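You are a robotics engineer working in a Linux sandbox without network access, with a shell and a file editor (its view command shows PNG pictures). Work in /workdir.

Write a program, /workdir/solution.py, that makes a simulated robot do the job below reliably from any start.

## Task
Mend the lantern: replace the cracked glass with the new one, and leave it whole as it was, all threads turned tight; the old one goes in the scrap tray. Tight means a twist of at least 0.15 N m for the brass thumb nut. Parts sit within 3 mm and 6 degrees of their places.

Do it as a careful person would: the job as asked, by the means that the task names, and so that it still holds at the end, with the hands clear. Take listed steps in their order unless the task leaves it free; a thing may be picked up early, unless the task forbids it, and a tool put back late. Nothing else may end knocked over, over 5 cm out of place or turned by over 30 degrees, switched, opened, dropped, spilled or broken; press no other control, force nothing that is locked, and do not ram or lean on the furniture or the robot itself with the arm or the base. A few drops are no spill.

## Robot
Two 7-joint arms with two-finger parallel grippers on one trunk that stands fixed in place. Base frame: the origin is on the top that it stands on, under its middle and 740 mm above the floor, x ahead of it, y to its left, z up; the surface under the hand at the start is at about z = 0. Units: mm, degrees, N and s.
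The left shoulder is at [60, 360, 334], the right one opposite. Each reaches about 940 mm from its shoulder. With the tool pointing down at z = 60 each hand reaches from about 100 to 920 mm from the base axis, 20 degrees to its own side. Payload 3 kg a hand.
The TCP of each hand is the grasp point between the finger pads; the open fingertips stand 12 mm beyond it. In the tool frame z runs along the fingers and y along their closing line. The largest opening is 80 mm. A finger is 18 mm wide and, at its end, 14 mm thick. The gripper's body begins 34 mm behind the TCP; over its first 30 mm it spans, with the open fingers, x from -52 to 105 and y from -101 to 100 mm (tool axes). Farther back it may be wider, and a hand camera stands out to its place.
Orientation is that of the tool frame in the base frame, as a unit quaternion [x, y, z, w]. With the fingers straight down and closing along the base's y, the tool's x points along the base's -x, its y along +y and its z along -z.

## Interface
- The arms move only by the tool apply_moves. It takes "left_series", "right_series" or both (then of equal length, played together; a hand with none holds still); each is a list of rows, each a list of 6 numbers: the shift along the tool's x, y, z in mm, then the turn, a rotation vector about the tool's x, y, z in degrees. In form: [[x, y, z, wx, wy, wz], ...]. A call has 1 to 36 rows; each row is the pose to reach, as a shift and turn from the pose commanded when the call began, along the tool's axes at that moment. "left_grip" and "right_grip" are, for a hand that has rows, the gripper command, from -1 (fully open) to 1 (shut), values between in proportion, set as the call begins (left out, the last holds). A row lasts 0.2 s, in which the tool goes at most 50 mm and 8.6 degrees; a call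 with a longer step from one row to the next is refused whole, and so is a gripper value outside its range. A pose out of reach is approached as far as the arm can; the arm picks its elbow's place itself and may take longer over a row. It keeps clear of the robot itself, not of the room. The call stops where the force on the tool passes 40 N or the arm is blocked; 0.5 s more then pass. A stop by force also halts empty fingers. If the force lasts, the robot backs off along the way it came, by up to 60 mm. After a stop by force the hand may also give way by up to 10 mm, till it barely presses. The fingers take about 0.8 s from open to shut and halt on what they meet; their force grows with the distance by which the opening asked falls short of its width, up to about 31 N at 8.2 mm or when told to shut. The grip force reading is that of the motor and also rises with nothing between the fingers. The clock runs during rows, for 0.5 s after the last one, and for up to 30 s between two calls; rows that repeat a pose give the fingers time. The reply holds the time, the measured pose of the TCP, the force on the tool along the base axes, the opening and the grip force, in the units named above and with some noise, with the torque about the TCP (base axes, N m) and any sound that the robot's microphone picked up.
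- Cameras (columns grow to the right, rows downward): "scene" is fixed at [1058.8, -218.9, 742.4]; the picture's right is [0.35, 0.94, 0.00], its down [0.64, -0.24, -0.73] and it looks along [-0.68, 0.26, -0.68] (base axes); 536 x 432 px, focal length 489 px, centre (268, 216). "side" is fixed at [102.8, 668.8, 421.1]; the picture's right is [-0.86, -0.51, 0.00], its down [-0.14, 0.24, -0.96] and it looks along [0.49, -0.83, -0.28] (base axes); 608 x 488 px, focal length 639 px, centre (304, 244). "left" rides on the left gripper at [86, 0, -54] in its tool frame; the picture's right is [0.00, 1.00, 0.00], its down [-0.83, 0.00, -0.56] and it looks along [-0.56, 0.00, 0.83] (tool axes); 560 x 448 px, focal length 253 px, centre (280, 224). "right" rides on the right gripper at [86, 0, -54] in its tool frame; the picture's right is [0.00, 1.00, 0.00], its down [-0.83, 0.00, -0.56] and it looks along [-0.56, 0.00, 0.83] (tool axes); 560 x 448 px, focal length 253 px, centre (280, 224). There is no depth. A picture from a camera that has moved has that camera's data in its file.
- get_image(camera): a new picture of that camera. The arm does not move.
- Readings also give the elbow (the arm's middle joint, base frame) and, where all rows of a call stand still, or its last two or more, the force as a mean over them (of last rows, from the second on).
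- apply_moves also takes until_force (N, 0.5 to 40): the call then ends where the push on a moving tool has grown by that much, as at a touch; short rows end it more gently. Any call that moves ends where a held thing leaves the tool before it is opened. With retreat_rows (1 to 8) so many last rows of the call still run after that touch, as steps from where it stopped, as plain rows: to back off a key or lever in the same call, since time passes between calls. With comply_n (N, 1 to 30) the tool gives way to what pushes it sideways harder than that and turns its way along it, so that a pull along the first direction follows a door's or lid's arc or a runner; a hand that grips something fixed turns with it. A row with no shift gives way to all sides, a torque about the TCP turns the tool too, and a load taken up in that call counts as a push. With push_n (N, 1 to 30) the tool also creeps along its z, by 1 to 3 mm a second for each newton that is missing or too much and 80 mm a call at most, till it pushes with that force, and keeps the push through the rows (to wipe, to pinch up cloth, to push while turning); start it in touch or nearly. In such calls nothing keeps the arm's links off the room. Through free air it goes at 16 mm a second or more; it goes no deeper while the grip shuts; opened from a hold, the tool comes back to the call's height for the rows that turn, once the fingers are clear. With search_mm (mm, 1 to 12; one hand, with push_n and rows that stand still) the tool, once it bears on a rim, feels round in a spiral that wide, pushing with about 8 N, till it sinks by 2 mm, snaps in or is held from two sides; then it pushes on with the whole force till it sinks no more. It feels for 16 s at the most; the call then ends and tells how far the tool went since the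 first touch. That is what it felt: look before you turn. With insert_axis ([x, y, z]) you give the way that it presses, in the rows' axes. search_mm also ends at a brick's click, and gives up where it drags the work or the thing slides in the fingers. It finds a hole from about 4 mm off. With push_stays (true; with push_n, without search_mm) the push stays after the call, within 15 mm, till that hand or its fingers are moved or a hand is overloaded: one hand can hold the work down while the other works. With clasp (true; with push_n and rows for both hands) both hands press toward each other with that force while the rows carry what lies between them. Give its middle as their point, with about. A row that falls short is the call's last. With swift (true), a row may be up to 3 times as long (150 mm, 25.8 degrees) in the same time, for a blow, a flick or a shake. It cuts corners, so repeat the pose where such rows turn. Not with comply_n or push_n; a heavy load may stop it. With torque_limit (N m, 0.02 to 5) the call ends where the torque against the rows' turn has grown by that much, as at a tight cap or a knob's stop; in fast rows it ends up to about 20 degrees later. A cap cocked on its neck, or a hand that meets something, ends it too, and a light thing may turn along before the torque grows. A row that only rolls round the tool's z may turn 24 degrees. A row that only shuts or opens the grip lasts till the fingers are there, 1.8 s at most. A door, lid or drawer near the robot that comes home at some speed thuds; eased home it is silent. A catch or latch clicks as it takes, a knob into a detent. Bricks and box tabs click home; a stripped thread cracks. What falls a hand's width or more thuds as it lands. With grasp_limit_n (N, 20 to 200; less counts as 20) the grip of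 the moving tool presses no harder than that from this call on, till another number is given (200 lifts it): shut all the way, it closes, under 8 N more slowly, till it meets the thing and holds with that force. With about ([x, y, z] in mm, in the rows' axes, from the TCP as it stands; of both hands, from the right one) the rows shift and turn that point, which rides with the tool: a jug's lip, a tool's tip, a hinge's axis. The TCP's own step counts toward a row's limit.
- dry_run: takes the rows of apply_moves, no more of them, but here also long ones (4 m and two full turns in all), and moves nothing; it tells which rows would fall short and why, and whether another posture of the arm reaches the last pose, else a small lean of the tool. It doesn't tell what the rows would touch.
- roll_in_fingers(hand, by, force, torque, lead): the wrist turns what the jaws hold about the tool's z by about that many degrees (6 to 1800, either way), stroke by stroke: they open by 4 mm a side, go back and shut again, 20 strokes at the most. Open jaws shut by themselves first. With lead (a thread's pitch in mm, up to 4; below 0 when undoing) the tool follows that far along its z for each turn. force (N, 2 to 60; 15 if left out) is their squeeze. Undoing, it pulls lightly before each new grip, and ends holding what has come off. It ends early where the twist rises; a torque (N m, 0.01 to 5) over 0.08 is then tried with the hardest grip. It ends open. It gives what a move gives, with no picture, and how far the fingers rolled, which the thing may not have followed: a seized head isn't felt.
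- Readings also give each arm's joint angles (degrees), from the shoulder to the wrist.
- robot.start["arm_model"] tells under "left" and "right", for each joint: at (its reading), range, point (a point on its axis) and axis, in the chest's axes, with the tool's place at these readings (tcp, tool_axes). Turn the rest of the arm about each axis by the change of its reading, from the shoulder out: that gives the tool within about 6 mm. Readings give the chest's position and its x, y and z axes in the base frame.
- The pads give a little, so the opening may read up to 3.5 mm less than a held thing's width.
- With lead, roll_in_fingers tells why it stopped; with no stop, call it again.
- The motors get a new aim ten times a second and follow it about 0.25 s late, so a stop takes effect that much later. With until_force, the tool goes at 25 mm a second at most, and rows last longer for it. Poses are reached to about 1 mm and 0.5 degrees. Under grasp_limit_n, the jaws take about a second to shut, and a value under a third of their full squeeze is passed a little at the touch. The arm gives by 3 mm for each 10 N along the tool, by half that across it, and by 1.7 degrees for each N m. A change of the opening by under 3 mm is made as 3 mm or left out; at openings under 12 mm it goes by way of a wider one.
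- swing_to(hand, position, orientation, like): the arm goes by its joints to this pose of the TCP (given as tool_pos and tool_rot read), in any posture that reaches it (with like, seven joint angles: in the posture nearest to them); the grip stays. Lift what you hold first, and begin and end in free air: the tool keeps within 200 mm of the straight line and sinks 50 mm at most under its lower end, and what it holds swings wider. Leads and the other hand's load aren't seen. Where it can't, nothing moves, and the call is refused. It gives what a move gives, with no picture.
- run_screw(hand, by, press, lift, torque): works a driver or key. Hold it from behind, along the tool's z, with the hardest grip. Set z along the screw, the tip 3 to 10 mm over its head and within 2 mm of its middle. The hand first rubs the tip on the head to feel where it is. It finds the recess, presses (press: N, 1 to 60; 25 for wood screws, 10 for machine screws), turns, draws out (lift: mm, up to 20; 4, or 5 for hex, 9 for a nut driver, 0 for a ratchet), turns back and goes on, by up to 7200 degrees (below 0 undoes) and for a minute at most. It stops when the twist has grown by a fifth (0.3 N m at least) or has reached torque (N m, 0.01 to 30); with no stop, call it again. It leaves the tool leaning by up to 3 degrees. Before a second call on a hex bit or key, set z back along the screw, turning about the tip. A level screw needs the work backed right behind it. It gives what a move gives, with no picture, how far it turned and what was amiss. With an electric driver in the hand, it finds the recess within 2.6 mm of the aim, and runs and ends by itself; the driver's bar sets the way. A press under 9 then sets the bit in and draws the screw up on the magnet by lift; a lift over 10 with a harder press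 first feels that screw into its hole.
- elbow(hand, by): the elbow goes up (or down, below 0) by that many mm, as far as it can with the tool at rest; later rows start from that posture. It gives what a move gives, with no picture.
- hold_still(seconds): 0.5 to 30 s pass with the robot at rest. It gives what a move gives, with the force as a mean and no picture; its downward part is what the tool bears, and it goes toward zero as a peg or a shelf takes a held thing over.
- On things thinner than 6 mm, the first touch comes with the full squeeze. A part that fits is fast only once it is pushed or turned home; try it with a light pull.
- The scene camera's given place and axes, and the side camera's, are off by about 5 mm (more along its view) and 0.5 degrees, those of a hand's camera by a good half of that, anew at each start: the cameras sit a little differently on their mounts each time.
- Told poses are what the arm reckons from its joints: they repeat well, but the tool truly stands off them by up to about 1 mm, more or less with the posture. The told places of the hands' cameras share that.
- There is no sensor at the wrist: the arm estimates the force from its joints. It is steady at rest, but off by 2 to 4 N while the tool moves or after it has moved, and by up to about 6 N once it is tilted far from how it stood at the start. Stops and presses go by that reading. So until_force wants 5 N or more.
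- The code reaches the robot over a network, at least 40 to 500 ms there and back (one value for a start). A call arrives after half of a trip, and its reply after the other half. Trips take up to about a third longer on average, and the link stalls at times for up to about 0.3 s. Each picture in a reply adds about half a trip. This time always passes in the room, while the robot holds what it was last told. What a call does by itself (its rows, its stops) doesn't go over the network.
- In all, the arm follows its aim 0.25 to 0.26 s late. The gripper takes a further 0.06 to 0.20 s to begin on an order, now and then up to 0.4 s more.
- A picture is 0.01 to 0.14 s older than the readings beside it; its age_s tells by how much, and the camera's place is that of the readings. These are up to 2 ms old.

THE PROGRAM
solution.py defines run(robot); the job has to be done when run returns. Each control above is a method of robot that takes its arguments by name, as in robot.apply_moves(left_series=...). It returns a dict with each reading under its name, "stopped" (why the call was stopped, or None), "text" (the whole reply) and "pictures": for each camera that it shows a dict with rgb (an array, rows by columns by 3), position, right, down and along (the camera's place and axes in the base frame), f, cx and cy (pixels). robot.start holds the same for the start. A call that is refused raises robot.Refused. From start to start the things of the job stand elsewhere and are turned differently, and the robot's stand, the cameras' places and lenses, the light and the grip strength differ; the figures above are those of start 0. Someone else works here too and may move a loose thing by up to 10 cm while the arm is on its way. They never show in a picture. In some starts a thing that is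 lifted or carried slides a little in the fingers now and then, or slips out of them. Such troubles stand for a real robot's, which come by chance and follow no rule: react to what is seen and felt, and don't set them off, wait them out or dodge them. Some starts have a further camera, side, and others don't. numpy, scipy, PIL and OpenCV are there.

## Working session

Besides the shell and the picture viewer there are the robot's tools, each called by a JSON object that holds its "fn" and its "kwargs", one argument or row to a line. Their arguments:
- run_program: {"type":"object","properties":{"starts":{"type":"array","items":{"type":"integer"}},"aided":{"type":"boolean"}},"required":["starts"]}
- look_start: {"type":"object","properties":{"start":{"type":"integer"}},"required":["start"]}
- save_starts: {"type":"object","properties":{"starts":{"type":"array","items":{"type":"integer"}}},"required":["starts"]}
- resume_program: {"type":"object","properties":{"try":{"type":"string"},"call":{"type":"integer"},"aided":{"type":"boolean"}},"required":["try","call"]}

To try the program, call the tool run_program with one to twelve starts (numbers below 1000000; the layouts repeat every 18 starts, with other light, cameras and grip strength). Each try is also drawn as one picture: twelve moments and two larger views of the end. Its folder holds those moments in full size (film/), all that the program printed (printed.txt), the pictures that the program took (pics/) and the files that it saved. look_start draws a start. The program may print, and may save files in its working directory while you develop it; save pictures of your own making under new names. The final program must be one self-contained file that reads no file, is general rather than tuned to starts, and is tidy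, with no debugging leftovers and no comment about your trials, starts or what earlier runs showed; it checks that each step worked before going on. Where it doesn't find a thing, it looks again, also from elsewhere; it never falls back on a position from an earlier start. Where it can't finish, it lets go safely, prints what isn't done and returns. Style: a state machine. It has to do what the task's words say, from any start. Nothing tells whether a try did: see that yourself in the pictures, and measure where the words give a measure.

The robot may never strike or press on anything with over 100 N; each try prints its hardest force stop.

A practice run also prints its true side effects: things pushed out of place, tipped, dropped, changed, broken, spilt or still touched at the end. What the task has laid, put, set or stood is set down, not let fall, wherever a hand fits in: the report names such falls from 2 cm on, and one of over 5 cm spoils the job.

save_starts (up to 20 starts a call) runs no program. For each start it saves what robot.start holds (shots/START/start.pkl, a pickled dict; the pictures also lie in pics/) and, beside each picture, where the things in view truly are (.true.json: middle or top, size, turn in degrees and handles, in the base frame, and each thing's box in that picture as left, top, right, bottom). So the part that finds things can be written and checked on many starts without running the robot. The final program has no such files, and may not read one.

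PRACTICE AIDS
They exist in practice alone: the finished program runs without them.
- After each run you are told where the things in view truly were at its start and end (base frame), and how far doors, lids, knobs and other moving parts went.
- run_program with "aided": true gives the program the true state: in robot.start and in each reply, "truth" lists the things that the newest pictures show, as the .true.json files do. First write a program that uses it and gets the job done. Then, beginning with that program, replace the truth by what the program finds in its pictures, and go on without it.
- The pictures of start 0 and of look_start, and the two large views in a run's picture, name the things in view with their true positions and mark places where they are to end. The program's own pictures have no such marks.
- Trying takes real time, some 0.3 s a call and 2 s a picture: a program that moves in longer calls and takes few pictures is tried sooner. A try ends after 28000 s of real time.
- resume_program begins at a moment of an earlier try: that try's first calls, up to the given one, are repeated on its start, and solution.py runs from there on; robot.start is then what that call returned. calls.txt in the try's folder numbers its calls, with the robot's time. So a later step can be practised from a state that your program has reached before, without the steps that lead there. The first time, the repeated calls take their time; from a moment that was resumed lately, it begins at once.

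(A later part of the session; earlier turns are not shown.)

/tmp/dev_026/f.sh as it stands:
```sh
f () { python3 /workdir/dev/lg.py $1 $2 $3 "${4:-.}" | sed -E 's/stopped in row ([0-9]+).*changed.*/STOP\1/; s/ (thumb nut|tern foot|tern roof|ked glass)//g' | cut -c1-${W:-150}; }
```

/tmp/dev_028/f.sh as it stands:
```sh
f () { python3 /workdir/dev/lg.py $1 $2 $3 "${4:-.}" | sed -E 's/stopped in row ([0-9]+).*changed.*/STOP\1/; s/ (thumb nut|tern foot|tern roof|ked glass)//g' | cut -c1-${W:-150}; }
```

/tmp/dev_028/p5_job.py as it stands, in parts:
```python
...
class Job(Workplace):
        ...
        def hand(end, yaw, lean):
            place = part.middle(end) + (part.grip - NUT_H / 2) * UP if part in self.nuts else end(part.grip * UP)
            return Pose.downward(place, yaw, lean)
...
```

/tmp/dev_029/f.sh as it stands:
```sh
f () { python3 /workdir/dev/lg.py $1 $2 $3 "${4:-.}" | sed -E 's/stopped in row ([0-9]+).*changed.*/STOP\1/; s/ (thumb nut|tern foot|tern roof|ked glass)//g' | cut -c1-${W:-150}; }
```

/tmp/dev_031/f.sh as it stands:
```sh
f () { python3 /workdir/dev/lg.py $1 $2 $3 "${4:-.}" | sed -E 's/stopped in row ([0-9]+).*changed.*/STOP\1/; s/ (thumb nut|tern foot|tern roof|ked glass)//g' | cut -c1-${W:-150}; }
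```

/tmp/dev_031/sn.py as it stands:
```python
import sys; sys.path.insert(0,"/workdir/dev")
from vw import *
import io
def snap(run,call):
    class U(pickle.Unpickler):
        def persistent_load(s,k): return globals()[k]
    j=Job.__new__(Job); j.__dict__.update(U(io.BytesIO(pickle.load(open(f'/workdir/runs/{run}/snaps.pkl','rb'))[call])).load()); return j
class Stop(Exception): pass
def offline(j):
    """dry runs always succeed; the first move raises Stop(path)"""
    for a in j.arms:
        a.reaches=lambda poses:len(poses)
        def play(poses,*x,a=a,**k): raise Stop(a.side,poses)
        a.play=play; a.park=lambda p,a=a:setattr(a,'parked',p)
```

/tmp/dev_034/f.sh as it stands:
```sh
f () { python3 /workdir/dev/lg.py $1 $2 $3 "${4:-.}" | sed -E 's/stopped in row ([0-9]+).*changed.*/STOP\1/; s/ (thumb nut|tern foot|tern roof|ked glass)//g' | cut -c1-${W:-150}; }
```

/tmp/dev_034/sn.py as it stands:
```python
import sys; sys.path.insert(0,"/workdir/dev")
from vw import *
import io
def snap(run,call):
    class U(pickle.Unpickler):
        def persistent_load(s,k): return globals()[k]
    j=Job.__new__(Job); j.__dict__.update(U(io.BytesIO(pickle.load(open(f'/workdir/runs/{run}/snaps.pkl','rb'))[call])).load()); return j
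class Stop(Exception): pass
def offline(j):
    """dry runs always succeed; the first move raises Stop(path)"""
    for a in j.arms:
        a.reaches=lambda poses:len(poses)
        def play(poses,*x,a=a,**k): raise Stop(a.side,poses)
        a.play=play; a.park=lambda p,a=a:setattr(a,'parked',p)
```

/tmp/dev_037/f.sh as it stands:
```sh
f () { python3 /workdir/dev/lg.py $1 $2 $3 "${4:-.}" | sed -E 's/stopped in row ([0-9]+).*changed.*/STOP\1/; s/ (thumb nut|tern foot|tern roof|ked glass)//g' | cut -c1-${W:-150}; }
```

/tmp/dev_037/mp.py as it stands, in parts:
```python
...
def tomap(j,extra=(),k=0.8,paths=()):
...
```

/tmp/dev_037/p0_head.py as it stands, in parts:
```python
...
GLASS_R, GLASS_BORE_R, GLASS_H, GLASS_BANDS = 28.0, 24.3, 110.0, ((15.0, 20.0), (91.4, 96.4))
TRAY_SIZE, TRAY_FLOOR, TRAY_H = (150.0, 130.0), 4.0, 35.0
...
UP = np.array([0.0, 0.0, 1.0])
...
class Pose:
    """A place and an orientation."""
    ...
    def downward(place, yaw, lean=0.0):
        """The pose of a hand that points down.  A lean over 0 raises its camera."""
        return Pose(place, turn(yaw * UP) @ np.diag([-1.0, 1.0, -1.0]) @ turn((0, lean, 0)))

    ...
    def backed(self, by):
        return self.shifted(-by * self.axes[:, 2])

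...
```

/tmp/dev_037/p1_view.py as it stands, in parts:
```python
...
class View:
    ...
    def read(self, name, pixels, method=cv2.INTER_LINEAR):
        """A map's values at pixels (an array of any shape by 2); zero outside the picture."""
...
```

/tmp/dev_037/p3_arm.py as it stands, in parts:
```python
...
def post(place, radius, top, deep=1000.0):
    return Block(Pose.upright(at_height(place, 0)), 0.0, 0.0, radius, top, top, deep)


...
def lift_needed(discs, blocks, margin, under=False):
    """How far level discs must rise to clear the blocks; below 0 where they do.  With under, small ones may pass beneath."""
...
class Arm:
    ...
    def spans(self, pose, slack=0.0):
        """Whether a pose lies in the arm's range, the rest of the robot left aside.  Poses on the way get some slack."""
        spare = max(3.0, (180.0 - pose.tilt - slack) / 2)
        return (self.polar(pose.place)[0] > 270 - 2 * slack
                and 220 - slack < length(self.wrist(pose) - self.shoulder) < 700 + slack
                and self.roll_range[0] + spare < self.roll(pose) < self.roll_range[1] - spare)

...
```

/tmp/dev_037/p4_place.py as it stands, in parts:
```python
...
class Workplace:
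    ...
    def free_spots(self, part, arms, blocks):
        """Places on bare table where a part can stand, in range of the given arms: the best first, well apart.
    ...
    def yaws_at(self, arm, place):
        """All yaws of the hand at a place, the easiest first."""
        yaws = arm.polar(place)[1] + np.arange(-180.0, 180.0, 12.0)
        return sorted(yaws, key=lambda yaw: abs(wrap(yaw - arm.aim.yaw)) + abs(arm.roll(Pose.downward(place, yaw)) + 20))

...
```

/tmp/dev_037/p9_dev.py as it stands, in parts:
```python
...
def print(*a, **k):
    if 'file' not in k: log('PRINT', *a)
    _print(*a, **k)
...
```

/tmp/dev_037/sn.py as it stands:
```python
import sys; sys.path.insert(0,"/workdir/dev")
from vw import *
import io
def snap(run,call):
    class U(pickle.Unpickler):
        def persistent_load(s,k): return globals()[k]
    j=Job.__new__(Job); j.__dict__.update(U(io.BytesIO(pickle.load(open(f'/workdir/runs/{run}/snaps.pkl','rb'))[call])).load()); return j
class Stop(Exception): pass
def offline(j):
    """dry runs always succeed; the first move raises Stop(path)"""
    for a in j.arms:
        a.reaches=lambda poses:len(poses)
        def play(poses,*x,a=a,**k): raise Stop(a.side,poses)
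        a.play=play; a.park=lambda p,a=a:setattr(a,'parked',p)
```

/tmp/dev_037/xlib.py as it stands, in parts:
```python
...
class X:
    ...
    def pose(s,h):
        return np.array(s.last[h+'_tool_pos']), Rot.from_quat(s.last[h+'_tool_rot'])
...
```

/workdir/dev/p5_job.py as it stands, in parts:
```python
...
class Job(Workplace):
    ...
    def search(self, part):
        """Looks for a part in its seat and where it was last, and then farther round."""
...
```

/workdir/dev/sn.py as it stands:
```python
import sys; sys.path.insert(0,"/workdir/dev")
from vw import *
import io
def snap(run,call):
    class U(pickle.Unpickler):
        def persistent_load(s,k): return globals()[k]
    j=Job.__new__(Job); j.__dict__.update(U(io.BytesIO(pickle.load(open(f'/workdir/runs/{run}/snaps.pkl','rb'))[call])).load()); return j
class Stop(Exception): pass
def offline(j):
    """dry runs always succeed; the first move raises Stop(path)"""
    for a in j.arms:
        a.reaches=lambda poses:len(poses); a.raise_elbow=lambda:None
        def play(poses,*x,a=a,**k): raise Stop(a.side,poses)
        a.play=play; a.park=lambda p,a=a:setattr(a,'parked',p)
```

```bash
cd /workdir; . dev/f.sh; W=175 f 039_start439 360 372 | head -20;  W=175 f 039_start439 753 780 | head -30; grep "noted\|STATE" runs/039_start439/dev.txt | cut -c1-220 | head -20
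```

```text
[360] r 4 G0.19 [209.8 276.9 151.6] y9.3 tilt0.4 e87 F[0.8, -1.1, -1.4] Tz-0.08 w32.6 g0.0 
[361] r 4 G1.0 [210.4 276.5 151.7] y79.9 tilt0.2 e120 F[-1.7, -1.3, 1.0] Tz0.0 w24.2 g33.3 
[362] r 2 [210.6 276.3 154. ] y79.6 tilt0.2 e120 F[-0.4, -1.3, 0.3] Tz-0.25 w24.2 g33.1 
[363] r 5 {'until_force': 12.0} [210. 276. 169.6] y79.6 tilt0.1 e118 F[-1.2, 1.1, 0.3] Tz-0.26 w24.2 g32.8 
[364] fit NUT [52] [209.8 275.9 154.9] y79.6 t0.3 d[ 0.2 -0.1 0.4] s0.98 ok [201.0, -57.0, 6.0] y63.0 t0 | [210.0, 276.0, 161.0] y-53.0 t0 
[365] r 3 [209.8 276. 186.9] y79.6 tilt0.2 e115 F[0.5, -0.5, 0.5] Tz-0.17 w24.2 g33.3 ['right hand out of reach, approached as far as the arm can: row 1 (row 1: the arm would 
[365] PRINT UNSCREW: the right arm did not get there: out of reach 
[366] dry r 0/1 at [210. 276. 197.] y80 roll-3 to [210. 276. 197.] y80 the other arm 
[368] r 17 {'until_force': 15.0} [210.8 241.2 191.2] y79.6 tilt0.3 e114 F[-0.2, 0.5, -1.7] Tz-0.21 w0.0 g25.8 stopped in row 8 (right hand): the held thing left the tool ['hea
[368] PRINT RECOVER: the nut left the fingers 
[368] STATE SEARCH nut dry 72 real 745 cpu 8 
[369] r 0 {'hand': 'right', 'by': 300.0} [210.5 241.3 191.5] y79.6 tilt0.2 e31 F[0.8, 0.4, -2.2] Tz-0.08 w0.0 g26.0 ['right hand out of reach, approached as far as the arm can
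[370] dry r 0/18 at [211. 241. 226.] y80 roll-4 to [210. 277. 275.] y147 the other arm 
[371] dry r 0/22 at [211. 241. 226.] y80 roll-4 to [210. 277. 275.] y147 the other arm 
[372] dry r 0/22 at [211. 241. 226.] y80 roll-4 to [210. 277. 275.] y147 the other arm 
[754] r 25 G-1.0 [ 356.1 -115.2 141.5] y-30.7 tilt0.1 e-16 F[-0.3, -0.7, -1.5] Tz-0.16 w80.0 g0.0 
[755] guesses nut [77, 78, 79] ['[ 358.4 -116.5 8.8] t14 s0.90'] [201.0, -57.0, 6.0] y63.0 t0 | [358.0, -116.0, 6.0] y-133.0 t0 
[755] guesses nut [77, 78, 79] ['[ 358.5 -116.4 6. ] t0 s0.89'] [201.0, -57.0, 6.0] y63.0 t0 | [358.0, -116.0, 6.0] y-133.0 t0 
[755] fit NUT [77, 78, 79] [ 358.2 -116.4 -0.6] y0.0 t0.0 d[ 0.4 -0.9 -3.8] s0.95 ok [201.0, -57.0, 6.0] y63.0 t0 | [358.0, -116.0, 6.0] y-133.0 t0 
[755] fit NUT_UNDERSIDE [77, 78, 79] [ 358.2 -116.4 -0.7] y0.0 t0.0 d[ 0.4 -0.9 -3.8] s0.42 BAD [201.0, -57.0, 6.0] y63.0 t0 | [358.0, -116.0, 6.0] y-133.0 t0 
[755] fit NUT [77, 78, 79] [ 358.2 -116.4 -0.6] y0.0 t0.0 d[-0.2 0.1 -3.4] s0.95 ok [201.0, -57.0, 6.0] y63.0 t0 | [358.0, -116.0, 6.0] y-133.0 t0 
[755] fit NUT_UNDERSIDE [77, 78, 79] [ 358.2 -116.4 -0.7] y0.0 t0.0 d[-0.2 0.1 -3.5] s0.40 BAD [201.0, -57.0, 6.0] y63.0 t0 | [358.0, -116.0, 6.0] y-133.0 t0 
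[755] fit NUT [77, 78, 79] [ 358.2 -116.4 -0.6] y0.0 t0.0 d[-0.3 0. -0.6] s0.95 ok [201.0, -57.0, 6.0] y63.0 t0 | [358.0, -116.0, 6.0] y-133.0 t0 
[755] fit NUT_UNDERSIDE [77, 78, 79] [ 358.2 -116.4 -0.7] y0.0 t0.0 d[-0.3 0. -0.7] s0.42 BAD [201.0, -57.0, 6.0] y63.0 t0 | [358.0, -116.0, 6.0] y-133.0 t0 
[755] fit NUT [77] [ 358.5 -116.7 0.6] y-0.0 t0.9 d[ 0.2 -0.3 1.2] s0.94 ok [201.0, -57.0, 6.0] y63.0 t0 | [358.0, -116.0, 6.0] y-133.0 t0 
[755] fit NUT_UNDERSIDE [77] [ 358.5 -116.5 0.3] y0.0 t1.3 d[ 0.2 -0.1 0.9] s0.06 BAD [201.0, -57.0, 6.0] y63.0 t0 | [358.0, -116.0, 6.0] y-133.0 t0 
[755] fit NUT [78] [ 358.2 -116.3 -0.4] y0.0 t1.1 d[-0. 0.1 0.2] s0.93 ok [201.0, -57.0, 6.0] y63.0 t0 | [358.0, -116.0, 6.0] y-133.0 t0 
[755] fit NUT_UNDERSIDE [78] [ 358.3 -116.3 -0.6] y0.0 t0.9 d[ 0. 0.1 -0. ] s0.56 BAD [201.0, -57.0, 6.0] y63.0 t0 | [358.0, -116.0, 6.0] y-133.0 t0 
[755] fit NUT [79] [ 366.6 -121.4 -10.6] y-1.9 t22.0 d[ 8.4 -5. -10. ] s0.85 ok [201.0, -57.0, 6.0] y63.0 t0 | [358.0, -116.0, 6.0] y-133.0 t0 
[755] fit NUT_UNDERSIDE [79] [ 366.9 -121.9 -12. ] y-2.1 t22.3 d[ 8.7 -5.5 -11.4] s0.69 ok [201.0, -57.0, 6.0] y63.0 t0 | [358.0, -116.0, 6.0] y-133.0 t0 
[755] PRINT noted nut TABLE [ 358.2 -116.4 6. ] tilt 0 axis 0 [201.0, -57.0, 6.0] y63.0 t0 | [358.0, -116.0, 6.0] y-133.0 t0 
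[755] STATE PICK_UP roof dry 366 real 1288 cpu 26 
[756] dry r 31/36 at [249. 315. 241.] y135 roll-60 to [249. 315. 166.] y135 the other arm 
[757] dry r 31/36 at [249. 315. 241.] y135 roll-60 to [249. 315. 166.] y135 the other arm 
[758] dry r 31/36 at [249. 315. 241.] y135 roll-60 to [249. 315. 166.] y135 the other arm 
[759] dry r 31/36 at [249. 315. 241.] y135 roll-60 to [249. 315. 166.] y135 the other arm 
[760] dry r 22/36 at [267. 219. 241.] y60 roll11 to [249. 315. 166.] y135 the other arm 
[761] dry r 29/36 at [277. 304. 241.] y113 roll-42 to [249. 315. 166.] y135 the other arm 
[762] dry r 32/36 at [249. 315. 241.] y135 roll-60 to [249. 315. 166.] y135 the other arm 
[764] l 2 [336.3 689.6 399.8] y49.8 tilt0.2 e33 F[0.7, 0.1, -0.5] Tz0.13 w80.0 g0.1 
[765] l 0 [546.6 243.9 699.7] y-13.4 tilt0.1 e-1 F[0.1, 0.5, -1.0] Tz-0.12 w80.0 g0.0 
[767] r 34 G0.03 [248. 314.4 241.9] y-225.5 tilt0.1 e88 F[0.1, 0.2, -0.7] Tz-0.13 w38.8 g0.0 
[768] fit LANTERN [80] [248.2 315. 0. ] y44.3 t0.0 d[-0.9 -0.1 0. ] s0.96 ok [248.0, 316.0, 71.0] y-135.0 t0 
[769] r 2 [248.1 315.3 241. ] y-225.5 tilt0.1 e88 F[-0.2, 0.2, -0.4] Tz-0.06 w38.8 g0.1 
[770] r 16 {'until_force': 7.0} [248.2 316. 165.7] y-225.5 tilt0.1 e94 F[0.3, -2.2, -0.9] Tz-0.2 w38.8 g0.1 
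[0 t0.0] STATE SURVEY None dry 0 real 0 cpu 0
[93 t66.9] STATE UNSCREW nut dry 67 real 77 cpu 4
[222 t254.6] STATE PUT_ASIDE nut dry 68 real 331 cpu 5
[232 t278.9] STATE UNSCREW nut dry 69 real 378 cpu 7
[368 t472.9] STATE SEARCH nut dry 72 real 745 cpu 8
[665 t591.0] PRINT noted nut ASTRAY [194.8 151.9   5.4] tilt 180 axis -90 thumb nut [201.0, -57.0, 6.0] y63.0 t0 | thumb nut [195.0, 152.0, 6.0] y-41.0 t180
[665 t591.0] STATE PICK_UP nut dry 347 real 1011 cpu 16
[675 t607.3] STATE PUT_ASIDE nut dry 348 real 1036 cpu 17
[686 t640.0] STATE SEARCH nut dry 349 real 1097 cpu 20
[716 t694.8] PRINT noted nut ASTRAY [ 359.3 -111.8   13.2] tilt 97 axis 157 thumb nut [201.0, -57.0, 6.0] y63.0 t0 | thumb nut [360.0, -111.0, 12.0] y-110.0 t90
[716 t694.8] STATE PICK_UP nut dry 358 real 1168 cpu 22
[728 t720.4] STATE PUT_ASIDE nut dry 359 real 1203 cpu 23
[736 t740.6] STATE SEARCH nut dry 360 real 1240 cpu 25
[755 t776.0] PRINT noted nut TABLE [ 358.2 -116.4    6. ] tilt 0 axis 0 thumb nut [201.0, -57.0, 6.0] y63.0 t0 | thumb nut [358.0, -116.0, 6.0] y-133.0 t0
[755 t776.0] STATE PICK_UP roof dry 366 real 1288 cpu 26
[775 t801.4] STATE PUT_ASIDE roof dry 375 real 1327 cpu 26
[777 t803.5] STATE PUT_ASIDE roof dry 376 real 1330 cpu 27
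[779 t805.2] STATE PUT_ASIDE roof dry 377 real 1333 cpu 27
[782 t807.0] STATE PUT_ASIDE roof dry 379 real 1336 cpu 27
[785 t808.8] STATE PUT_ASIDE roof dry 381 real 1340 cpu 27
```

```bash
cd /workdir; . dev/f.sh; W=175 f 039_start439 770 782 | head -30; W=175 f 039_start439 790 806 | head -30; echo; for r in runs/0[2-3][0-9]_start*; do s=${r##*start}; if [ $((s%18)) = 7 ]; then echo "$r: $(grep -c . $r/printed.txt) $(tr '\n' '|' < $r/printed.txt | cut -c1-210)"; fi; done
```

```text
[770] r 16 {'until_force': 7.0} [248.2 316. 165.7] y-225.5 tilt0.1 e94 F[0.3, -2.2, -0.9] Tz-0.2 w38.8 g0.1 
[771] fit LANTERN [81] [248.4 315. 0. ] y45.2 t0.0 d[ 0.2 -0. 0. ] s0.67 ok [248.0, 316.0, 71.0] y-135.0 t0 
[772] r 2 [248.1 315. 166. ] y-224.8 tilt0.1 e95 F[0.6, -1.6, -1.2] Tz-0.09 w38.8 g0.1 
[773] r 1 G1.0 [248.1 315. 165.9] y-224.8 tilt0.3 e95 F[0.5, -1.5, -1.0] Tz0.03 w27.6 g32.8 
[774] r 7 {'until_force': 12.0} [248.7 314.1 191.6] y-224.8 tilt0.1 e92 F[-1.8, -1.4, -3.8] Tz-0.4 w27.6 g33.0 
[775] fit ROOF [82] [248.7 313.4 153.5] y45.3 t0.1 d[-0.2 -0.7 -0.2] s0.93 ok [248.0, 314.0, 187.0] y-135.0 t0 
[775] STATE PUT_ASIDE roof dry 375 real 1327 cpu 26 
[775] PRINT PUT_ASIDE: the right arm finds no way 
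[777] r 3 {'until_force': 15.0} [248.1 314.3 201.6] y-224.8 tilt0.2 e91 F[-1.4, 0.4, -2.4] Tz-0.11 w27.6 g33.3 
[777] STATE PUT_ASIDE roof dry 376 real 1330 cpu 27 
[777] PRINT PUT_ASIDE: the right arm finds no way 
[779] r 3 {'until_force': 15.0} [247.9 314.5 211.7] y-224.8 tilt0.1 e91 F[-0.5, -0.5, -3.0] Tz-0.23 w27.6 g33.3 
[779] STATE PUT_ASIDE roof dry 377 real 1333 cpu 27 
[779] PRINT PUT_ASIDE: the right arm finds no way 
[780] dry r 2/3 at [191. 371. 222.] y135 roll-55 to [191. 371. 222.] y135 the other arm 
[782] r 3 {'until_force': 15.0} [248.9 314.5 222. ] y-224.8 tilt0.1 e89 F[-0.4, -1.5, -2.7] Tz-0.06 w27.6 g33.1 
[782] STATE PUT_ASIDE roof dry 379 real 1336 cpu 27 
[782] PRINT PUT_ASIDE: the right arm finds no way 
[791] r 3 {'until_force': 15.0} [248.4 314.2 252. ] y-224.8 tilt0.1 e86 F[-0.1, -1.6, -3.1] Tz-0.28 w27.6 g33.0 
[791] STATE PUT_ASIDE roof dry 385 real 1346 cpu 27 
[791] PRINT PUT_ASIDE: the right arm finds no way 
[792] dry r 2/3 at [192. 371. 262.] y135 roll-55 to [192. 371. 262.] y135 the other arm 
[794] r 3 {'until_force': 15.0} [248.3 314.1 261.5] y-224.8 tilt0.1 e84 F[-0.1, -1.5, -4.6] Tz-0.02 w27.6 g33.3 
[794] STATE PUT_ASIDE roof dry 387 real 1349 cpu 27 
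[794] PRINT PUT_ASIDE: the right arm finds no way 
[795] dry r 2/3 at [192. 371. 272.] y135 roll-55 to [192. 371. 272.] y135 the other arm 
[797] r 3 {'until_force': 15.0} [248.5 314.7 271.9] y-224.8 tilt0.2 e82 F[0.2, -0.2, -5.0] Tz-0.21 w27.6 g33.3 
[797] STATE PUT_ASIDE roof dry 389 real 1353 cpu 27 
[798] dry r 2/3 at [192. 371. 282.] y135 roll-55 to [192. 371. 282.] y135 the other arm 
[800] r 3 {'until_force': 15.0} [248.5 314.7 281.9] y-224.8 tilt0.1 e82 F[0.2, -0.8, -3.3] Tz-0.28 w27.6 g33.0 
[801] r 36 {'until_force': 7.0} [248.3 314.5 174.5] y-224.8 tilt0.1 e96 F[1.8, -0.9, -0.4] Tz-0.09 w27.6 g33.1 
[802] r 36 {'until_force': 7.0} [248.2 314.6 166. ] y-224.8 tilt0.1 e97 F[1.6, -1.1, -1.1] Tz-0.22 w27.6 g32.8 STOP5
[803] r 1 G-0.1 [248.2 314.6 166. ] y-224.8 tilt0.1 e97 F[1.7, -1.4, 0.0] Tz-0.21 w47.6 g0.0 
[804] r 9 [248.3 313.7 252.7] y-224.8 tilt0.1 e87 F[2.0, -1.8, -1.2] Tz-0.25 w47.6 g0.2 
[805] r 21 {'until_force': 15.0} [248.1 314.4 298.5] y-224.8 tilt0.1 e80 F[0.2, -0.3, -1.7] Tz-0.31 w47.6 g0.0 ['right hand out of reach, approached as far as the arm can: row
[805] PRINT Not done: the cracked glass is not in its place; the new glass is not in its place; the roof is not in its place; the nut is not tight; the nut is not tight. 

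runs/023_start7: 2 SEAT_ROOF: the roof left the fingers|The lantern is mended, and the cracked glass is in the tray.|
runs/024_start43: 8 PUT_ASIDE: the right arm finds no way|PUT_ASIDE: the right arm finds no way|PUT_ASIDE: the right arm finds no way|PUT_ASIDE: the right arm finds no way|PUT_ASIDE: the right arm finds no way|PUT_ASIDE: the right
runs/024_start61: 8 PUT_ASIDE: the right arm finds no way|PUT_ASIDE: the right arm finds no way|PUT_ASIDE: the right arm finds no way|PUT_ASIDE: the right arm finds no way|PUT_ASIDE: the right arm finds no way|PUT_ASIDE: the right
runs/025_start115: 8 UNSCREW: the right arm finds no way|UNSCREW: the right arm finds no way|UNSCREW: the right arm finds no way|UNSCREW: the right arm finds no way|UNSCREW: the right arm finds no way|UNSCREW: the right arm finds n
runs/025_start133: 8 UNSCREW: the right arm finds no way|UNSCREW: the right arm finds no way|UNSCREW: the right arm finds no way|UNSCREW: the right arm finds no way|UNSCREW: the right arm finds no way|UNSCREW: the right arm finds n
runs/025_start79: 8 UNSCREW: the right arm finds no way|UNSCREW: the right arm finds no way|UNSCREW: the right arm finds no way|UNSCREW: the right arm finds no way|UNSCREW: the right arm finds no way|UNSCREW: the right arm finds n
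runs/025_start97: 8 UNSCREW: the right arm finds no way|UNSCREW: the right arm finds no way|UNSCREW: the right arm finds no way|UNSCREW: the right arm finds no way|UNSCREW: the right arm finds no way|UNSCREW: the right arm finds n
runs/026_start115: 11 PUT_ASIDE: the nut left the fingers|SEAT_GLASS: swing_to was refused: it found no way there; nothing moved|PICK_UP: the right arm did not get there: out of reach|PICK_UP: the nut does not stand where it should|
runs/026_start79: 9 PUT_ASIDE: the nut left the fingers|SEAT_GLASS: swing_to was refused: it found no way there; nothing moved|SEAT_GLASS: swing_to was refused: it found no way there; nothing moved|SEAT_GLASS: swing_to was refused
runs/026_start97: 1 The lantern is mended, and the cracked glass is in the tray.|
runs/028_start151: 6 SEAT_ROOF: the roof left the fingers|SEAT_ROOF: the roof has slid in the fingers|PICK_UP: the right arm did not get there: stopped in row 2 (right hand): the arm was blocked (forearm on something outside); the 
runs/028_start169: 1 The lantern is mended, and the cracked glass is in the tray.|
runs/028_start187: 2 PICK_UP: the lantern is not where it was|The lantern is mended, and the cracked glass is in the tray.|
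runs/028_start205: 3 PICK_UP: the lantern is not where it was|SEAT_GLASS: the new glass does not go into its place|The lantern is mended, and the cracked glass is in the tray.|
runs/029_start7: 10 PICK_UP: the right arm finds no way|PICK_UP: the right arm finds no way|UNSCREW: the right arm did not get there: out of reach|UNSCREW: the right arm did not get there: out of reach|UNSCREW: the right arm did n
runs/030_start151: 8 SET_NUT: the nut left the fingers|SET_NUT: the nut left the fingers|SET_NUT: the nut has slid in the fingers|SET_NUT: the nut has slid in the fingers|SET_NUT: the nut has slid in the fingers|SET_NUT: the nut ha
runs/030_start205: 8 PUT_ASIDE: the right arm finds no way|PUT_ASIDE: the right arm finds no way|PUT_ASIDE: the right arm finds no way|PUT_ASIDE: the right arm finds no way|PUT_ASIDE: the right arm finds no way|PUT_ASIDE: the right
runs/030_start7: 9 PICK_UP: the right arm did not get there: stopped in row 1 (right hand): the force on the tool passed its limit at 40 N (the readings are from after the stop); the commanded pose is now the measured one|SET_NUT
runs/031_start151: 6 UNSCREW: the nut left the fingers|UNSCREW: the nut left the fingers|UNSCREW: the nut left the fingers|SEAT_GLASS: the new glass has slid in the fingers|PICK_UP: the nut does not stand where it should|The lanter
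runs/031_start205: 4 UNSCREW: the nut left the fingers|UNSCREW: the nut left the fingers|UNSCREW: the nut left the fingers|The lantern is mended, and the cracked glass is in the tray.|
runs/031_start223: 9 UNSCREW: the nut left the fingers|PICK_UP: the right arm finds no way|PICK_UP: the right arm finds no way|PICK_UP: the right arm finds no way|PICK_UP: the right arm finds no way|PICK_UP: the right arm finds no 
runs/031_start7: 8 UNSCREW: the nut left the fingers|UNSCREW: the nut left the fingers|UNSCREW: the nut left the fingers|SEAT_GLASS: the new glass does not go into its place|SEAT_GLASS: the new glass left the fingers|SEAT_GLASS: 
runs/032_start7: 5 UNSCREW: the nut left the fingers|UNSCREW: the nut left the fingers|UNSCREW: the right arm finds no way|UNSCREW: the nut left the fingers|The lantern is mended, and the cracked glass is in the tray.|
runs/033_start241: 4 PUT_ASIDE: the nut left the fingers|PICK_UP: the roof left the fingers|SET_NUT: the nut left the fingers|The lantern is mended, and the cracked glass is in the tray.|
runs/035_start403: 6 SEAT_GLASS: the new glass does not go into its place|SET_NUT: the nut left the fingers|SET_NUT: the nut left the fingers|A nut is tight: it bore 0.45 N m.|A nut is tight: it bore 0.31 N m.|The lantern is mended
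runs/036_start259: 3 A nut is tight: it bore 0.30 N m.|A nut is tight: it bore 0.41 N m.|The lantern is mended, and the cracked glass is in the tray.|
runs/037_start277: 3 A nut is tight: it bore 0.46 N m.|A nut is tight: it bore 0.33 N m.|The lantern is mended, and the cracked glass is in the tray.|
runs/038_start421: 15 UNSCREW: the nut left the fingers|PICK_UP: the right arm finds no way|PICK_UP: the right arm finds no way|PICK_UP: the right arm finds no way|PICK_UP: the right arm finds no way|PICK_UP: the right arm finds no 
runs/039_start421: 11 UNSCREW: the nut left the fingers|A nut is tight: it bore 0.46 N m.|SET_NUT: the right arm did not get there: out of reach|SET_NUT: the right arm finds no way|SET_NUT: the right arm finds no way|SET_NUT: the ri
runs/039_start439: 11 UNSCREW: the right arm did not get there: out of reach|RECOVER: the nut left the fingers|PUT_ASIDE: the right arm finds no way|PUT_ASIDE: the right arm finds no way|PUT_ASIDE: the right arm finds no way|PUT_ASI
```

```bash
cd /workdir; cat dev/mp.py; cat > /tmp/a.py <<'E'
import sys; sys.path.insert(0,'/workdir/dev')
from sn import *
from mp import *
j=snap('039_start439',775); arm=j.main
blocks = j.blocks() + [post(j.tray.place, 55.0, TRAY_FLOOR + GLASS_H)]
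print(j.lantern.place,j.tray.place,j.new.pose and j.new.pose.place,[n.pose.place for n in j.nuts], j.leaflet.place, j.leaflet.yaw)
print(j.free_spots(j.roof,[arm],blocks))
for c in (93,222,675,728):
    k=snap('039_start439',c); b = k.blocks() + [post(k.tray.place, 55.0, TRAY_FLOOR + GLASS_H)]
    print(c,k.free_spots(k.roof,[k.main],b),[n.where.name for n in k.nuts])
E
python3 /tmp/a.py
```

```text
"""top-down map of a snapshot"""
from sn import *
def tomap(j,extra=(),k=0.8,paths=()):
    im=np.full((800,1100,3),255,'u1')
    P=lambda p:(int(550-p[1]*k*0.9),int(650-p[0]*k*0.9)); s=k*0.9
    pl=np.c_[np.argwhere(j.table.wood)*5+j.table.corner][::3]
    for p in pl: cv2.circle(im,P(p),2,(240,225,190),-1)
    for b in j.blocks():
        pts=[b.pose([sx*b.half_x,sy*b.half_y,0])+b.radius*heading(a+b.pose.yaw) for (sx,sy,a0) in ((1,1,0),(-1,1,90),(-1,-1,180),(1,-1,270)) for a in a0+np.arange(0,91,15)]
        cv2.polylines(im,[np.array([P(p) for p in pts])],True,(0,0,0),1)
    for a in j.arms: cv2.circle(im,P(a.aim.place),5,(255,0,0),-1); cv2.line(im,P(a.shoulder),P(a.aim.place),(255,0,0),1); cv2.line(im,P(a.aim.place),P(a.aim([86,0,0])),(0,150,0),2)
    for p,c in extra: cv2.circle(im,P(p),2,c,-1)
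    return im
[248.4 315.    0. ] [340. 514.   0.] [ 23.3 197.9   0. ] [array([200.6, -57.2,   0. ]), array([ 358.2, -116.4,    0. ])] [454.5 161.    0. ] -148.75
[array([140.4,  99. ,   0. ]), array([152.4,  51. ,   0. ])]
93 [array([139.8, 101.8,   0. ]), array([175.8, -42.2,   0. ]), array([163.8,   5.8,   0. ]), array([151.8,  53.8,   0. ]), array([211.8, -66.2,   0. ]), array([ 379.8, -126.2,    0. ]), array([ 307.8, -150.2,    0. ]), array([ 427.8, -126.2,    0. ]), array([247.8, -90.2,   0. ]), array([ 355.8, -162.2,    0. ]), array([ 283.8, -114.2,    0. ]), array([ 403.8, -162.2,    0. ]), array([ 451.8, -162.2,    0. ])] ['LANTERN', 'LANTERN']
222 [array([142.2,  88.5,   0. ]), array([166.2,   4.5,   0. ]), array([178.2, -55.5,   0. ]), array([142.2,  40.5,   0. ]), array([202.2, -19.5,   0. ]), array([142.2, -31.5,   0. ]), array([226.2, -55.5,   0. ]), array([ 382.2, -127.5,    0. ]), array([ 310.2, -151.5,    0. ]), array([ 430.2, -127.5,    0. ]), array([250.2, -91.5,   0. ]), array([ 358.2, -163.5,    0. ]), array([ 286.2, -115.5,    0. ]), array([ 406.2, -163.5,    0. ]), array([ 454.2, -163.5,    0. ])] ['HAND', 'LANTERN']
675 [array([141.1,  99.2,   0. ]), array([153.1,  51.2,   0. ]), array([ 381.1, -128.8,    0. ]), array([ 309.1, -152.8,    0. ]), array([ 429.1, -128.8,    0. ]), array([ 357.1, -164.8,    0. ]), array([ 285.1, -116.8,    0. ]), array([ 405.1, -164.8,    0. ])] ['TABLE', 'HAND']
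728 [array([141.1,  99.2,   0. ]), array([153.1,  51.2,   0. ]), array([ 381.1, -128.8,    0. ]), array([ 309.1, -152.8,    0. ]), array([ 429.1, -128.8,    0. ]), array([ 357.1, -164.8,    0. ]), array([ 285.1, -116.8,    0. ]), array([ 405.1, -164.8,    0. ])] ['TABLE', 'HAND']
```

View /workdir/runs/039_start439/film.png

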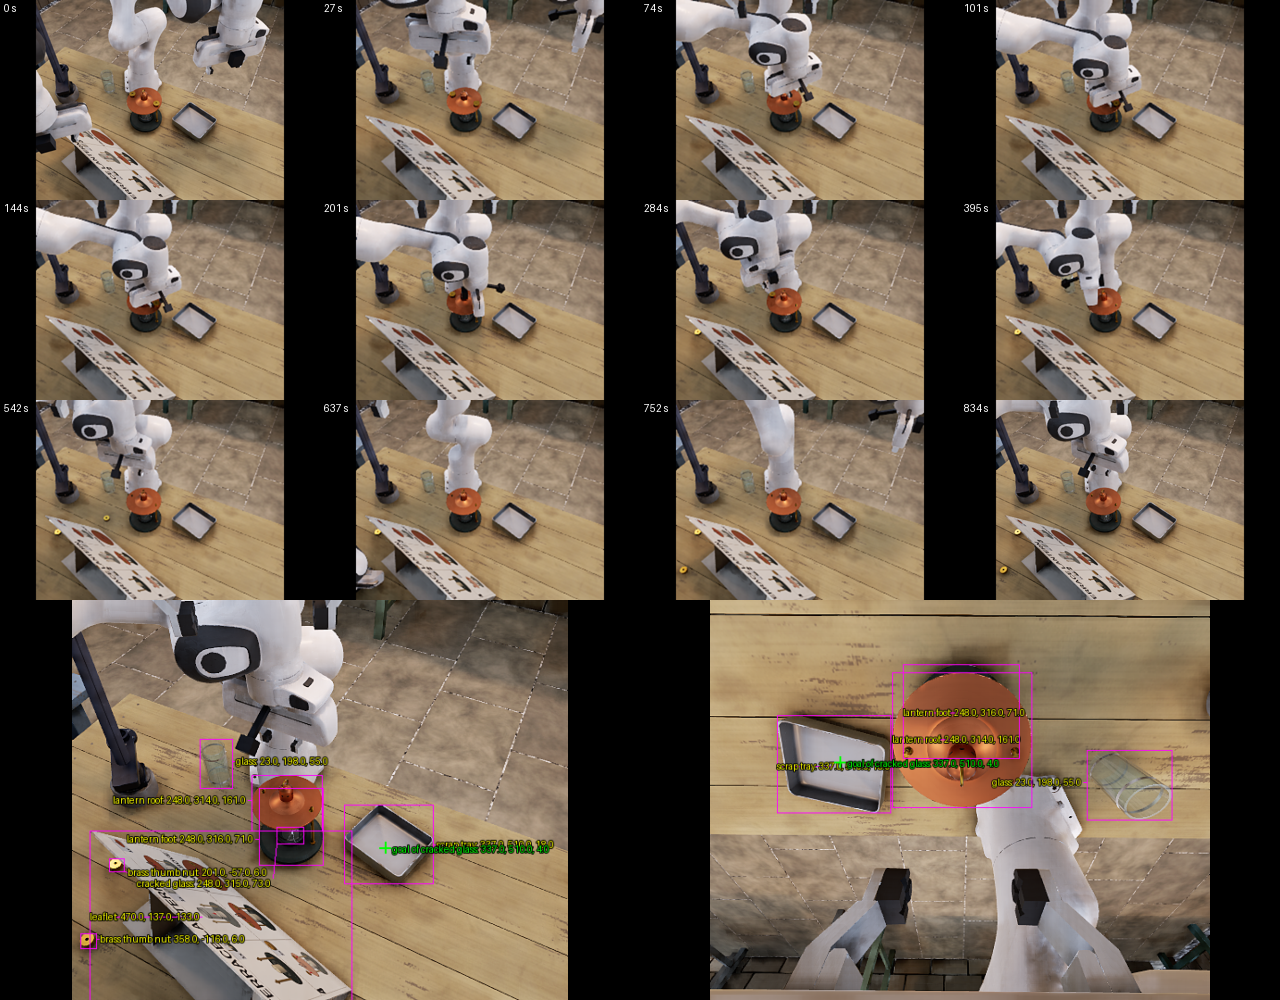

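```bash
cd /workdir; cat > /tmp/a.py <<'E'
import sys; sys.path.insert(0,'/workdir/dev')
from sn import *
from mp import *
j=snap('039_start439',775); arm=j.main; part=j.roof
blocks = j.blocks() + [post(j.tray.place, 55.0, TRAY_FLOOR + GLASS_H)]
def clear(hand, pose, slim=False):
    discs = np.concatenate([hand.discs(stop, part.opening, slim=slim) for stop in (pose, pose.backed(80))])
    return hand.spans(pose) and hand.spans(pose.backed(80), 15.0) and lift_needed(discs, blocks, 10 if slim else 20) < 0
sp=j.free_spots(j.roof,[arm],blocks)
for place in sp:
    up=[Pose.downward(place+part.grip*UP,y) for y in j.yaws_at(arm,place)]
    print(place,sum(clear(arm,p) for p in up),sum(clear(arm,p,True) for p in up))
    p=up[0]
    from collections import Counter
    c=Counter()
    for p in up:
        d=np.concatenate([arm.discs(s,60.) for s in (p,p.backed(80))])
        for i,b in enumerate(blocks):
            if lift_needed(d,[b],20)>0: c[(i,tuple(b.pose.place[:2].round()))]+=1
    print(c)
cv2.imwrite('/tmp/a.png',tomap(j,[(p,(255,0,255)) for p in sp])[:,:,::-1])
E
python3 /tmp/a.py; grep -A3 "STATE PUT_ASIDE" runs/039_start421/dev.txt runs/035_start403/dev.txt | grep -v dry.r | grep "STATE\| r [0-9][0-9]" | cut -c1-130
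```

```text
[140.4  99.    0. ] 0 7
Counter({(3, (np.float64(454.0), np.float64(161.0))): 30, (0, (np.float64(0.0), np.float64(0.0))): 19, (29, (np.float64(23.0), np.float64(198.0))): 3, (30, (np.float64(23.0), np.float64(198.0))): 3})
[152.4  51.    0. ] 1 5
Counter({(3, (np.float64(454.0), np.float64(161.0))): 24, (0, (np.float64(0.0), np.float64(0.0))): 22})
runs/039_start421/dev.txt:[344 t400.1] STATE PUT_ASIDE nut dry 130 real 557 cpu 11
runs/039_start421/dev.txt-[346 t400.1]     r 36  [254.3 128.5 195. ] y68.6 tilt0.4 e56 F[-1.4, -1.5, -1.9] Tz-0.22 w23.1 g42.2  
runs/039_start421/dev.txt-[347 t410.1]     r 34  [191.9 -54.2  40.9] y66.7 tilt0.7 e79 F[-0.3, -0.3, -1.6] Tz0.2 w23.1 g41.9  
runs/039_start421/dev.txt:[563 t720.4] STATE PUT_ASIDE nut dry 160 real 1191 cpu 15
runs/039_start421/dev.txt-[566 t723.6]     r 36  [138.2 -32.5  55. ] y-211.6 tilt0.2 e86 F[-1.9, -3.4, -0.5] Tz0.11 w24.0 g42.1  
runs/039_start421/dev.txt:[588 t765.5] STATE PUT_ASIDE roof dry 162 real 1263 cpu 17
runs/039_start421/dev.txt-[590 t765.5]     r 36  [376.9  91.2 320.4] y-263.0 tilt0.4 e4 F[-2.1, -1.6, -4.6] Tz-0.05 w27.4 g42.4  
runs/039_start421/dev.txt-[591 t775.0]     r 36  [ 388.9 -129.    82.2] y59.2 tilt0.5 e24 F[-2.5, -1.4, -3.2] Tz0.09 w27.4 g41.7  
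runs/039_start421/dev.txt:[613 t820.6] STATE PUT_ASIDE cracked glass dry 164 real 1350 cpu 18
runs/039_start421/dev.txt-[615 t820.6]     r 36  [148.2  39.5 141.8] y-198.9 tilt0.3 e-28 F[-1.2, 0.8, -1.8] Tz0.18 w55.4 g42.0  
runs/035_start403/dev.txt:[235 t242.9] STATE PUT_ASIDE nut dry 68 real 314 cpu 6
runs/035_start403/dev.txt-[237 t242.9]     r 36  [193.5 -29.1 239.3] y-111.8 tilt0.5 e-34 F[1.3, 1.5, 0.0] Tz0.25 w22.5 g36.3  
runs/035_start403/dev.txt-[238 t252.4]     r 17  [188.7 -43.2  38.6] y-112.2 tilt0.4 e19 F[1.7, 0.7, -0.1] Tz0.06 w22.5 g35.6  
runs/035_start403/dev.txt:[374 t437.8] STATE PUT_ASIDE nut dry 70 real 537 cpu 8
runs/035_start403/dev.txt-[376 t437.8]     r 36  [192.5 -48.1 225.7] y78.7 tilt0.1 e-141 F[-0.1, 1.0, 1.0] Tz0.17 w23.9 g35.7  
runs/035_start403/dev.txt-[377 t447.4]     r 36  [223.3 -99.7  38.3] y78.6 tilt0.4 e71 F[-0.6, -0.9, 0.2] Tz0.19 w23.9 g36.1  
runs/035_start403/dev.txt-[378 t455.6]     r 11  [258.1 -81.6  38.8] y78.6 tilt0.4 e78 F[0.6, 2.0, -0.4] Tz0.11 w23.9 g35.8  
runs/035_start403/dev.txt:[399 t488.0] STATE PUT_ASIDE roof dry 72 real 584 cpu 10
runs/035_start403/dev.txt-[402 t490.2]     r 36  [380.3  91.4 320.8] y-227.0 tilt0.3 e6 F[-0.8, 1.8, -0.5] Tz0.13 w27.5 g36.5  
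runs/035_start403/dev.txt-[403 t498.3]     r 36  [ 393.1 -128.    64. ] y-228.7 tilt0.4 e24 F[0.9, 1.7, -1.0] Tz0.02 w27.4 g36.0  
runs/035_start403/dev.txt:[425 t540.4] STATE PUT_ASIDE cracked glass dry 74 real 632 cpu 11
runs/035_start403/dev.txt-[427 t540.4]     r 27  [379.8 278.9 126.5] y87.2 tilt0.4 e68 F[-0.3, 0.2, -1.0] Tz0.35 w55.3 g36.0  
runs/035_start403/dev.txt:[644 t705.2] STATE PUT_ASIDE new glass dry 226 real 879 cpu 22
runs/035_start403/dev.txt-[646 t705.2]     r 31  [378.9 278.2 121.7] y87.7 tilt0.5 e78 F[1.6, 1.3, 1.1] Tz0.28 w55.3 g35.3  
```

View /tmp/a.png

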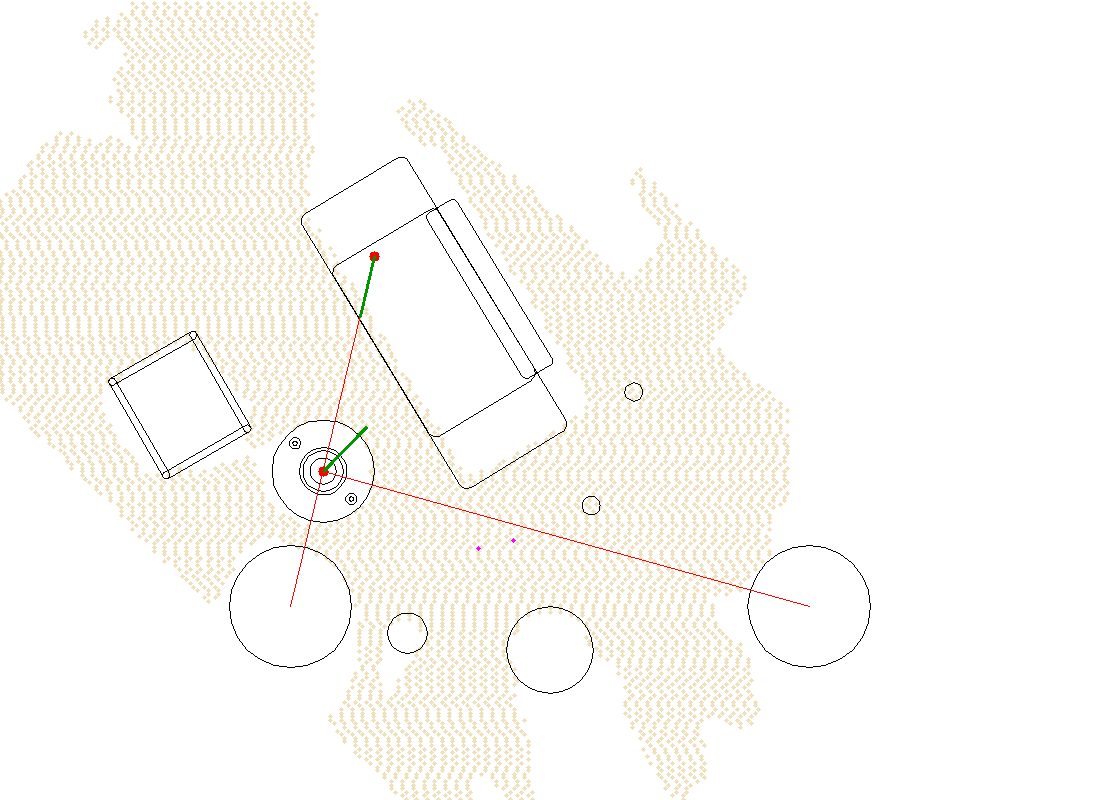

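```bash
cd /workdir; cat dev/ed.py; python3 - <<'E'
import re,glob,collections
C=collections.Counter(); big=[]
for f in glob.glob('runs/0[23][0-9]_start*/dev.txt'):
    st=''; L=open(f).read().split('\n')
    for i,l in enumerate(L):
        if ' STATE ' in l: st=l.split('STATE ')[1][:11]
        if st=='PICK_UP nut' and "_grip': 1.0}" in l:
            m=re.search(r' w([\d.]+) g',l)
            if m:
                w=float(m[1]); C[round(w*2)/2]+=1
                if 25<w<29: big.append((f[5:-8],l[:12],w))
print(sorted(C.items())); print(big)
E
grep -n "def find_rod_line" -A22 dev/p2_find.py
```

```text
def sub(p,a,b):
    p='/workdir/dev/'+{'0':'p0_head','1':'p1_view','2':'p2_find','3':'p3_arm','4':'p4_place','5':'p5_job','9':'p9_dev'}[p]+'.py'
    s=open(p).read(); assert s.count(a)==1,(p,a,s.count(a)); open(p,'w').write(s.replace(a,b))
def func(p,name,new):
    """replace a def (method or function) by new text"""
    import re
    p='/workdir/dev/'+{'0':'p0_head','1':'p1_view','2':'p2_find','3':'p3_arm','4':'p4_place','5':'p5_job','9':'p9_dev'}[p]+'.py'
    L=open(p).read().split('\n'); I=[i for i,l in enumerate(L) if re.match(r'\s*def '+name+r'\(',l)]; assert len(I)==1,(name,I)
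    i=I[0]; ind=len(L[i])-len(L[i].lstrip()); k=i+1
    while k<len(L) and (not L[k].strip() or len(L[k])-len(L[k].lstrip())>ind): k+=1
    while not L[k-1].strip(): k-=1
    if new.strip(): L[i:k]=new.strip('\n').split('\n')
    else: L[i:k+1]=[]
    open(p,'w').write('\n'.join(L))
[(0.0, 5), (11.5, 7), (12.0, 7), (22.0, 20), (22.5, 173), (23.0, 22), (23.5, 62), (24.0, 129), (24.5, 6), (25.0, 2), (27.0, 1)]
[('039_start443', '[381 t583.4]', 27.0)]
53:def find_rod_line(views, place):
54-    """The yaw (of two opposite ones) at which both nuts show on the closed lantern."""
55-    yaws = np.arange(0.0, 180.0, 1.0)
56-    patch = np.concatenate([ring(radius, NUT_SEAT + NUT_H, 6) for radius in (3.5, 7.0)])
57-    values = sum(share(views, "is brass", at_height(place, 0) + side * ROD_OFFSET * heading(yaws)[:, None] + patch)[0]
58-                 for side in (-1, 1))
59-    return float(yaws[ndimage.gaussian_filter1d(values, 2.0, mode="wrap").argmax()])
60-
61-
62-def rectangle(half_x, half_y, z, count):
63-    """Points along the sides of a rectangle, short of its corners."""
64-    t, one = np.linspace(-0.8, 0.8, count), np.ones(count)
65-    sides = np.concatenate([np.c_[t, one], np.c_[t, -one], np.c_[one, t], np.c_[-one, t]])
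66-    return np.c_[sides * [half_x, half_y], np.full(len(sides), z)]
67-
68-
69-def find_tray(views, centre, reach, allowed):
70-    """A grey rectangle of the tray's size with the table round it."""
71-    x, y = TRAY_SIZE[0] / 2, TRAY_SIZE[1] / 2
72-    inside = np.r_[rectangle(x - 9, y - 9, TRAY_H, 4), rectangle(x / 2, y / 2, 20, 2)]
73-    outside = np.r_[rectangle(x + 12, y + 12, TRAY_H, 4), rectangle(x + 12, y + 12, 0, 4)]
74-
75-    def score(places, yaw):
```

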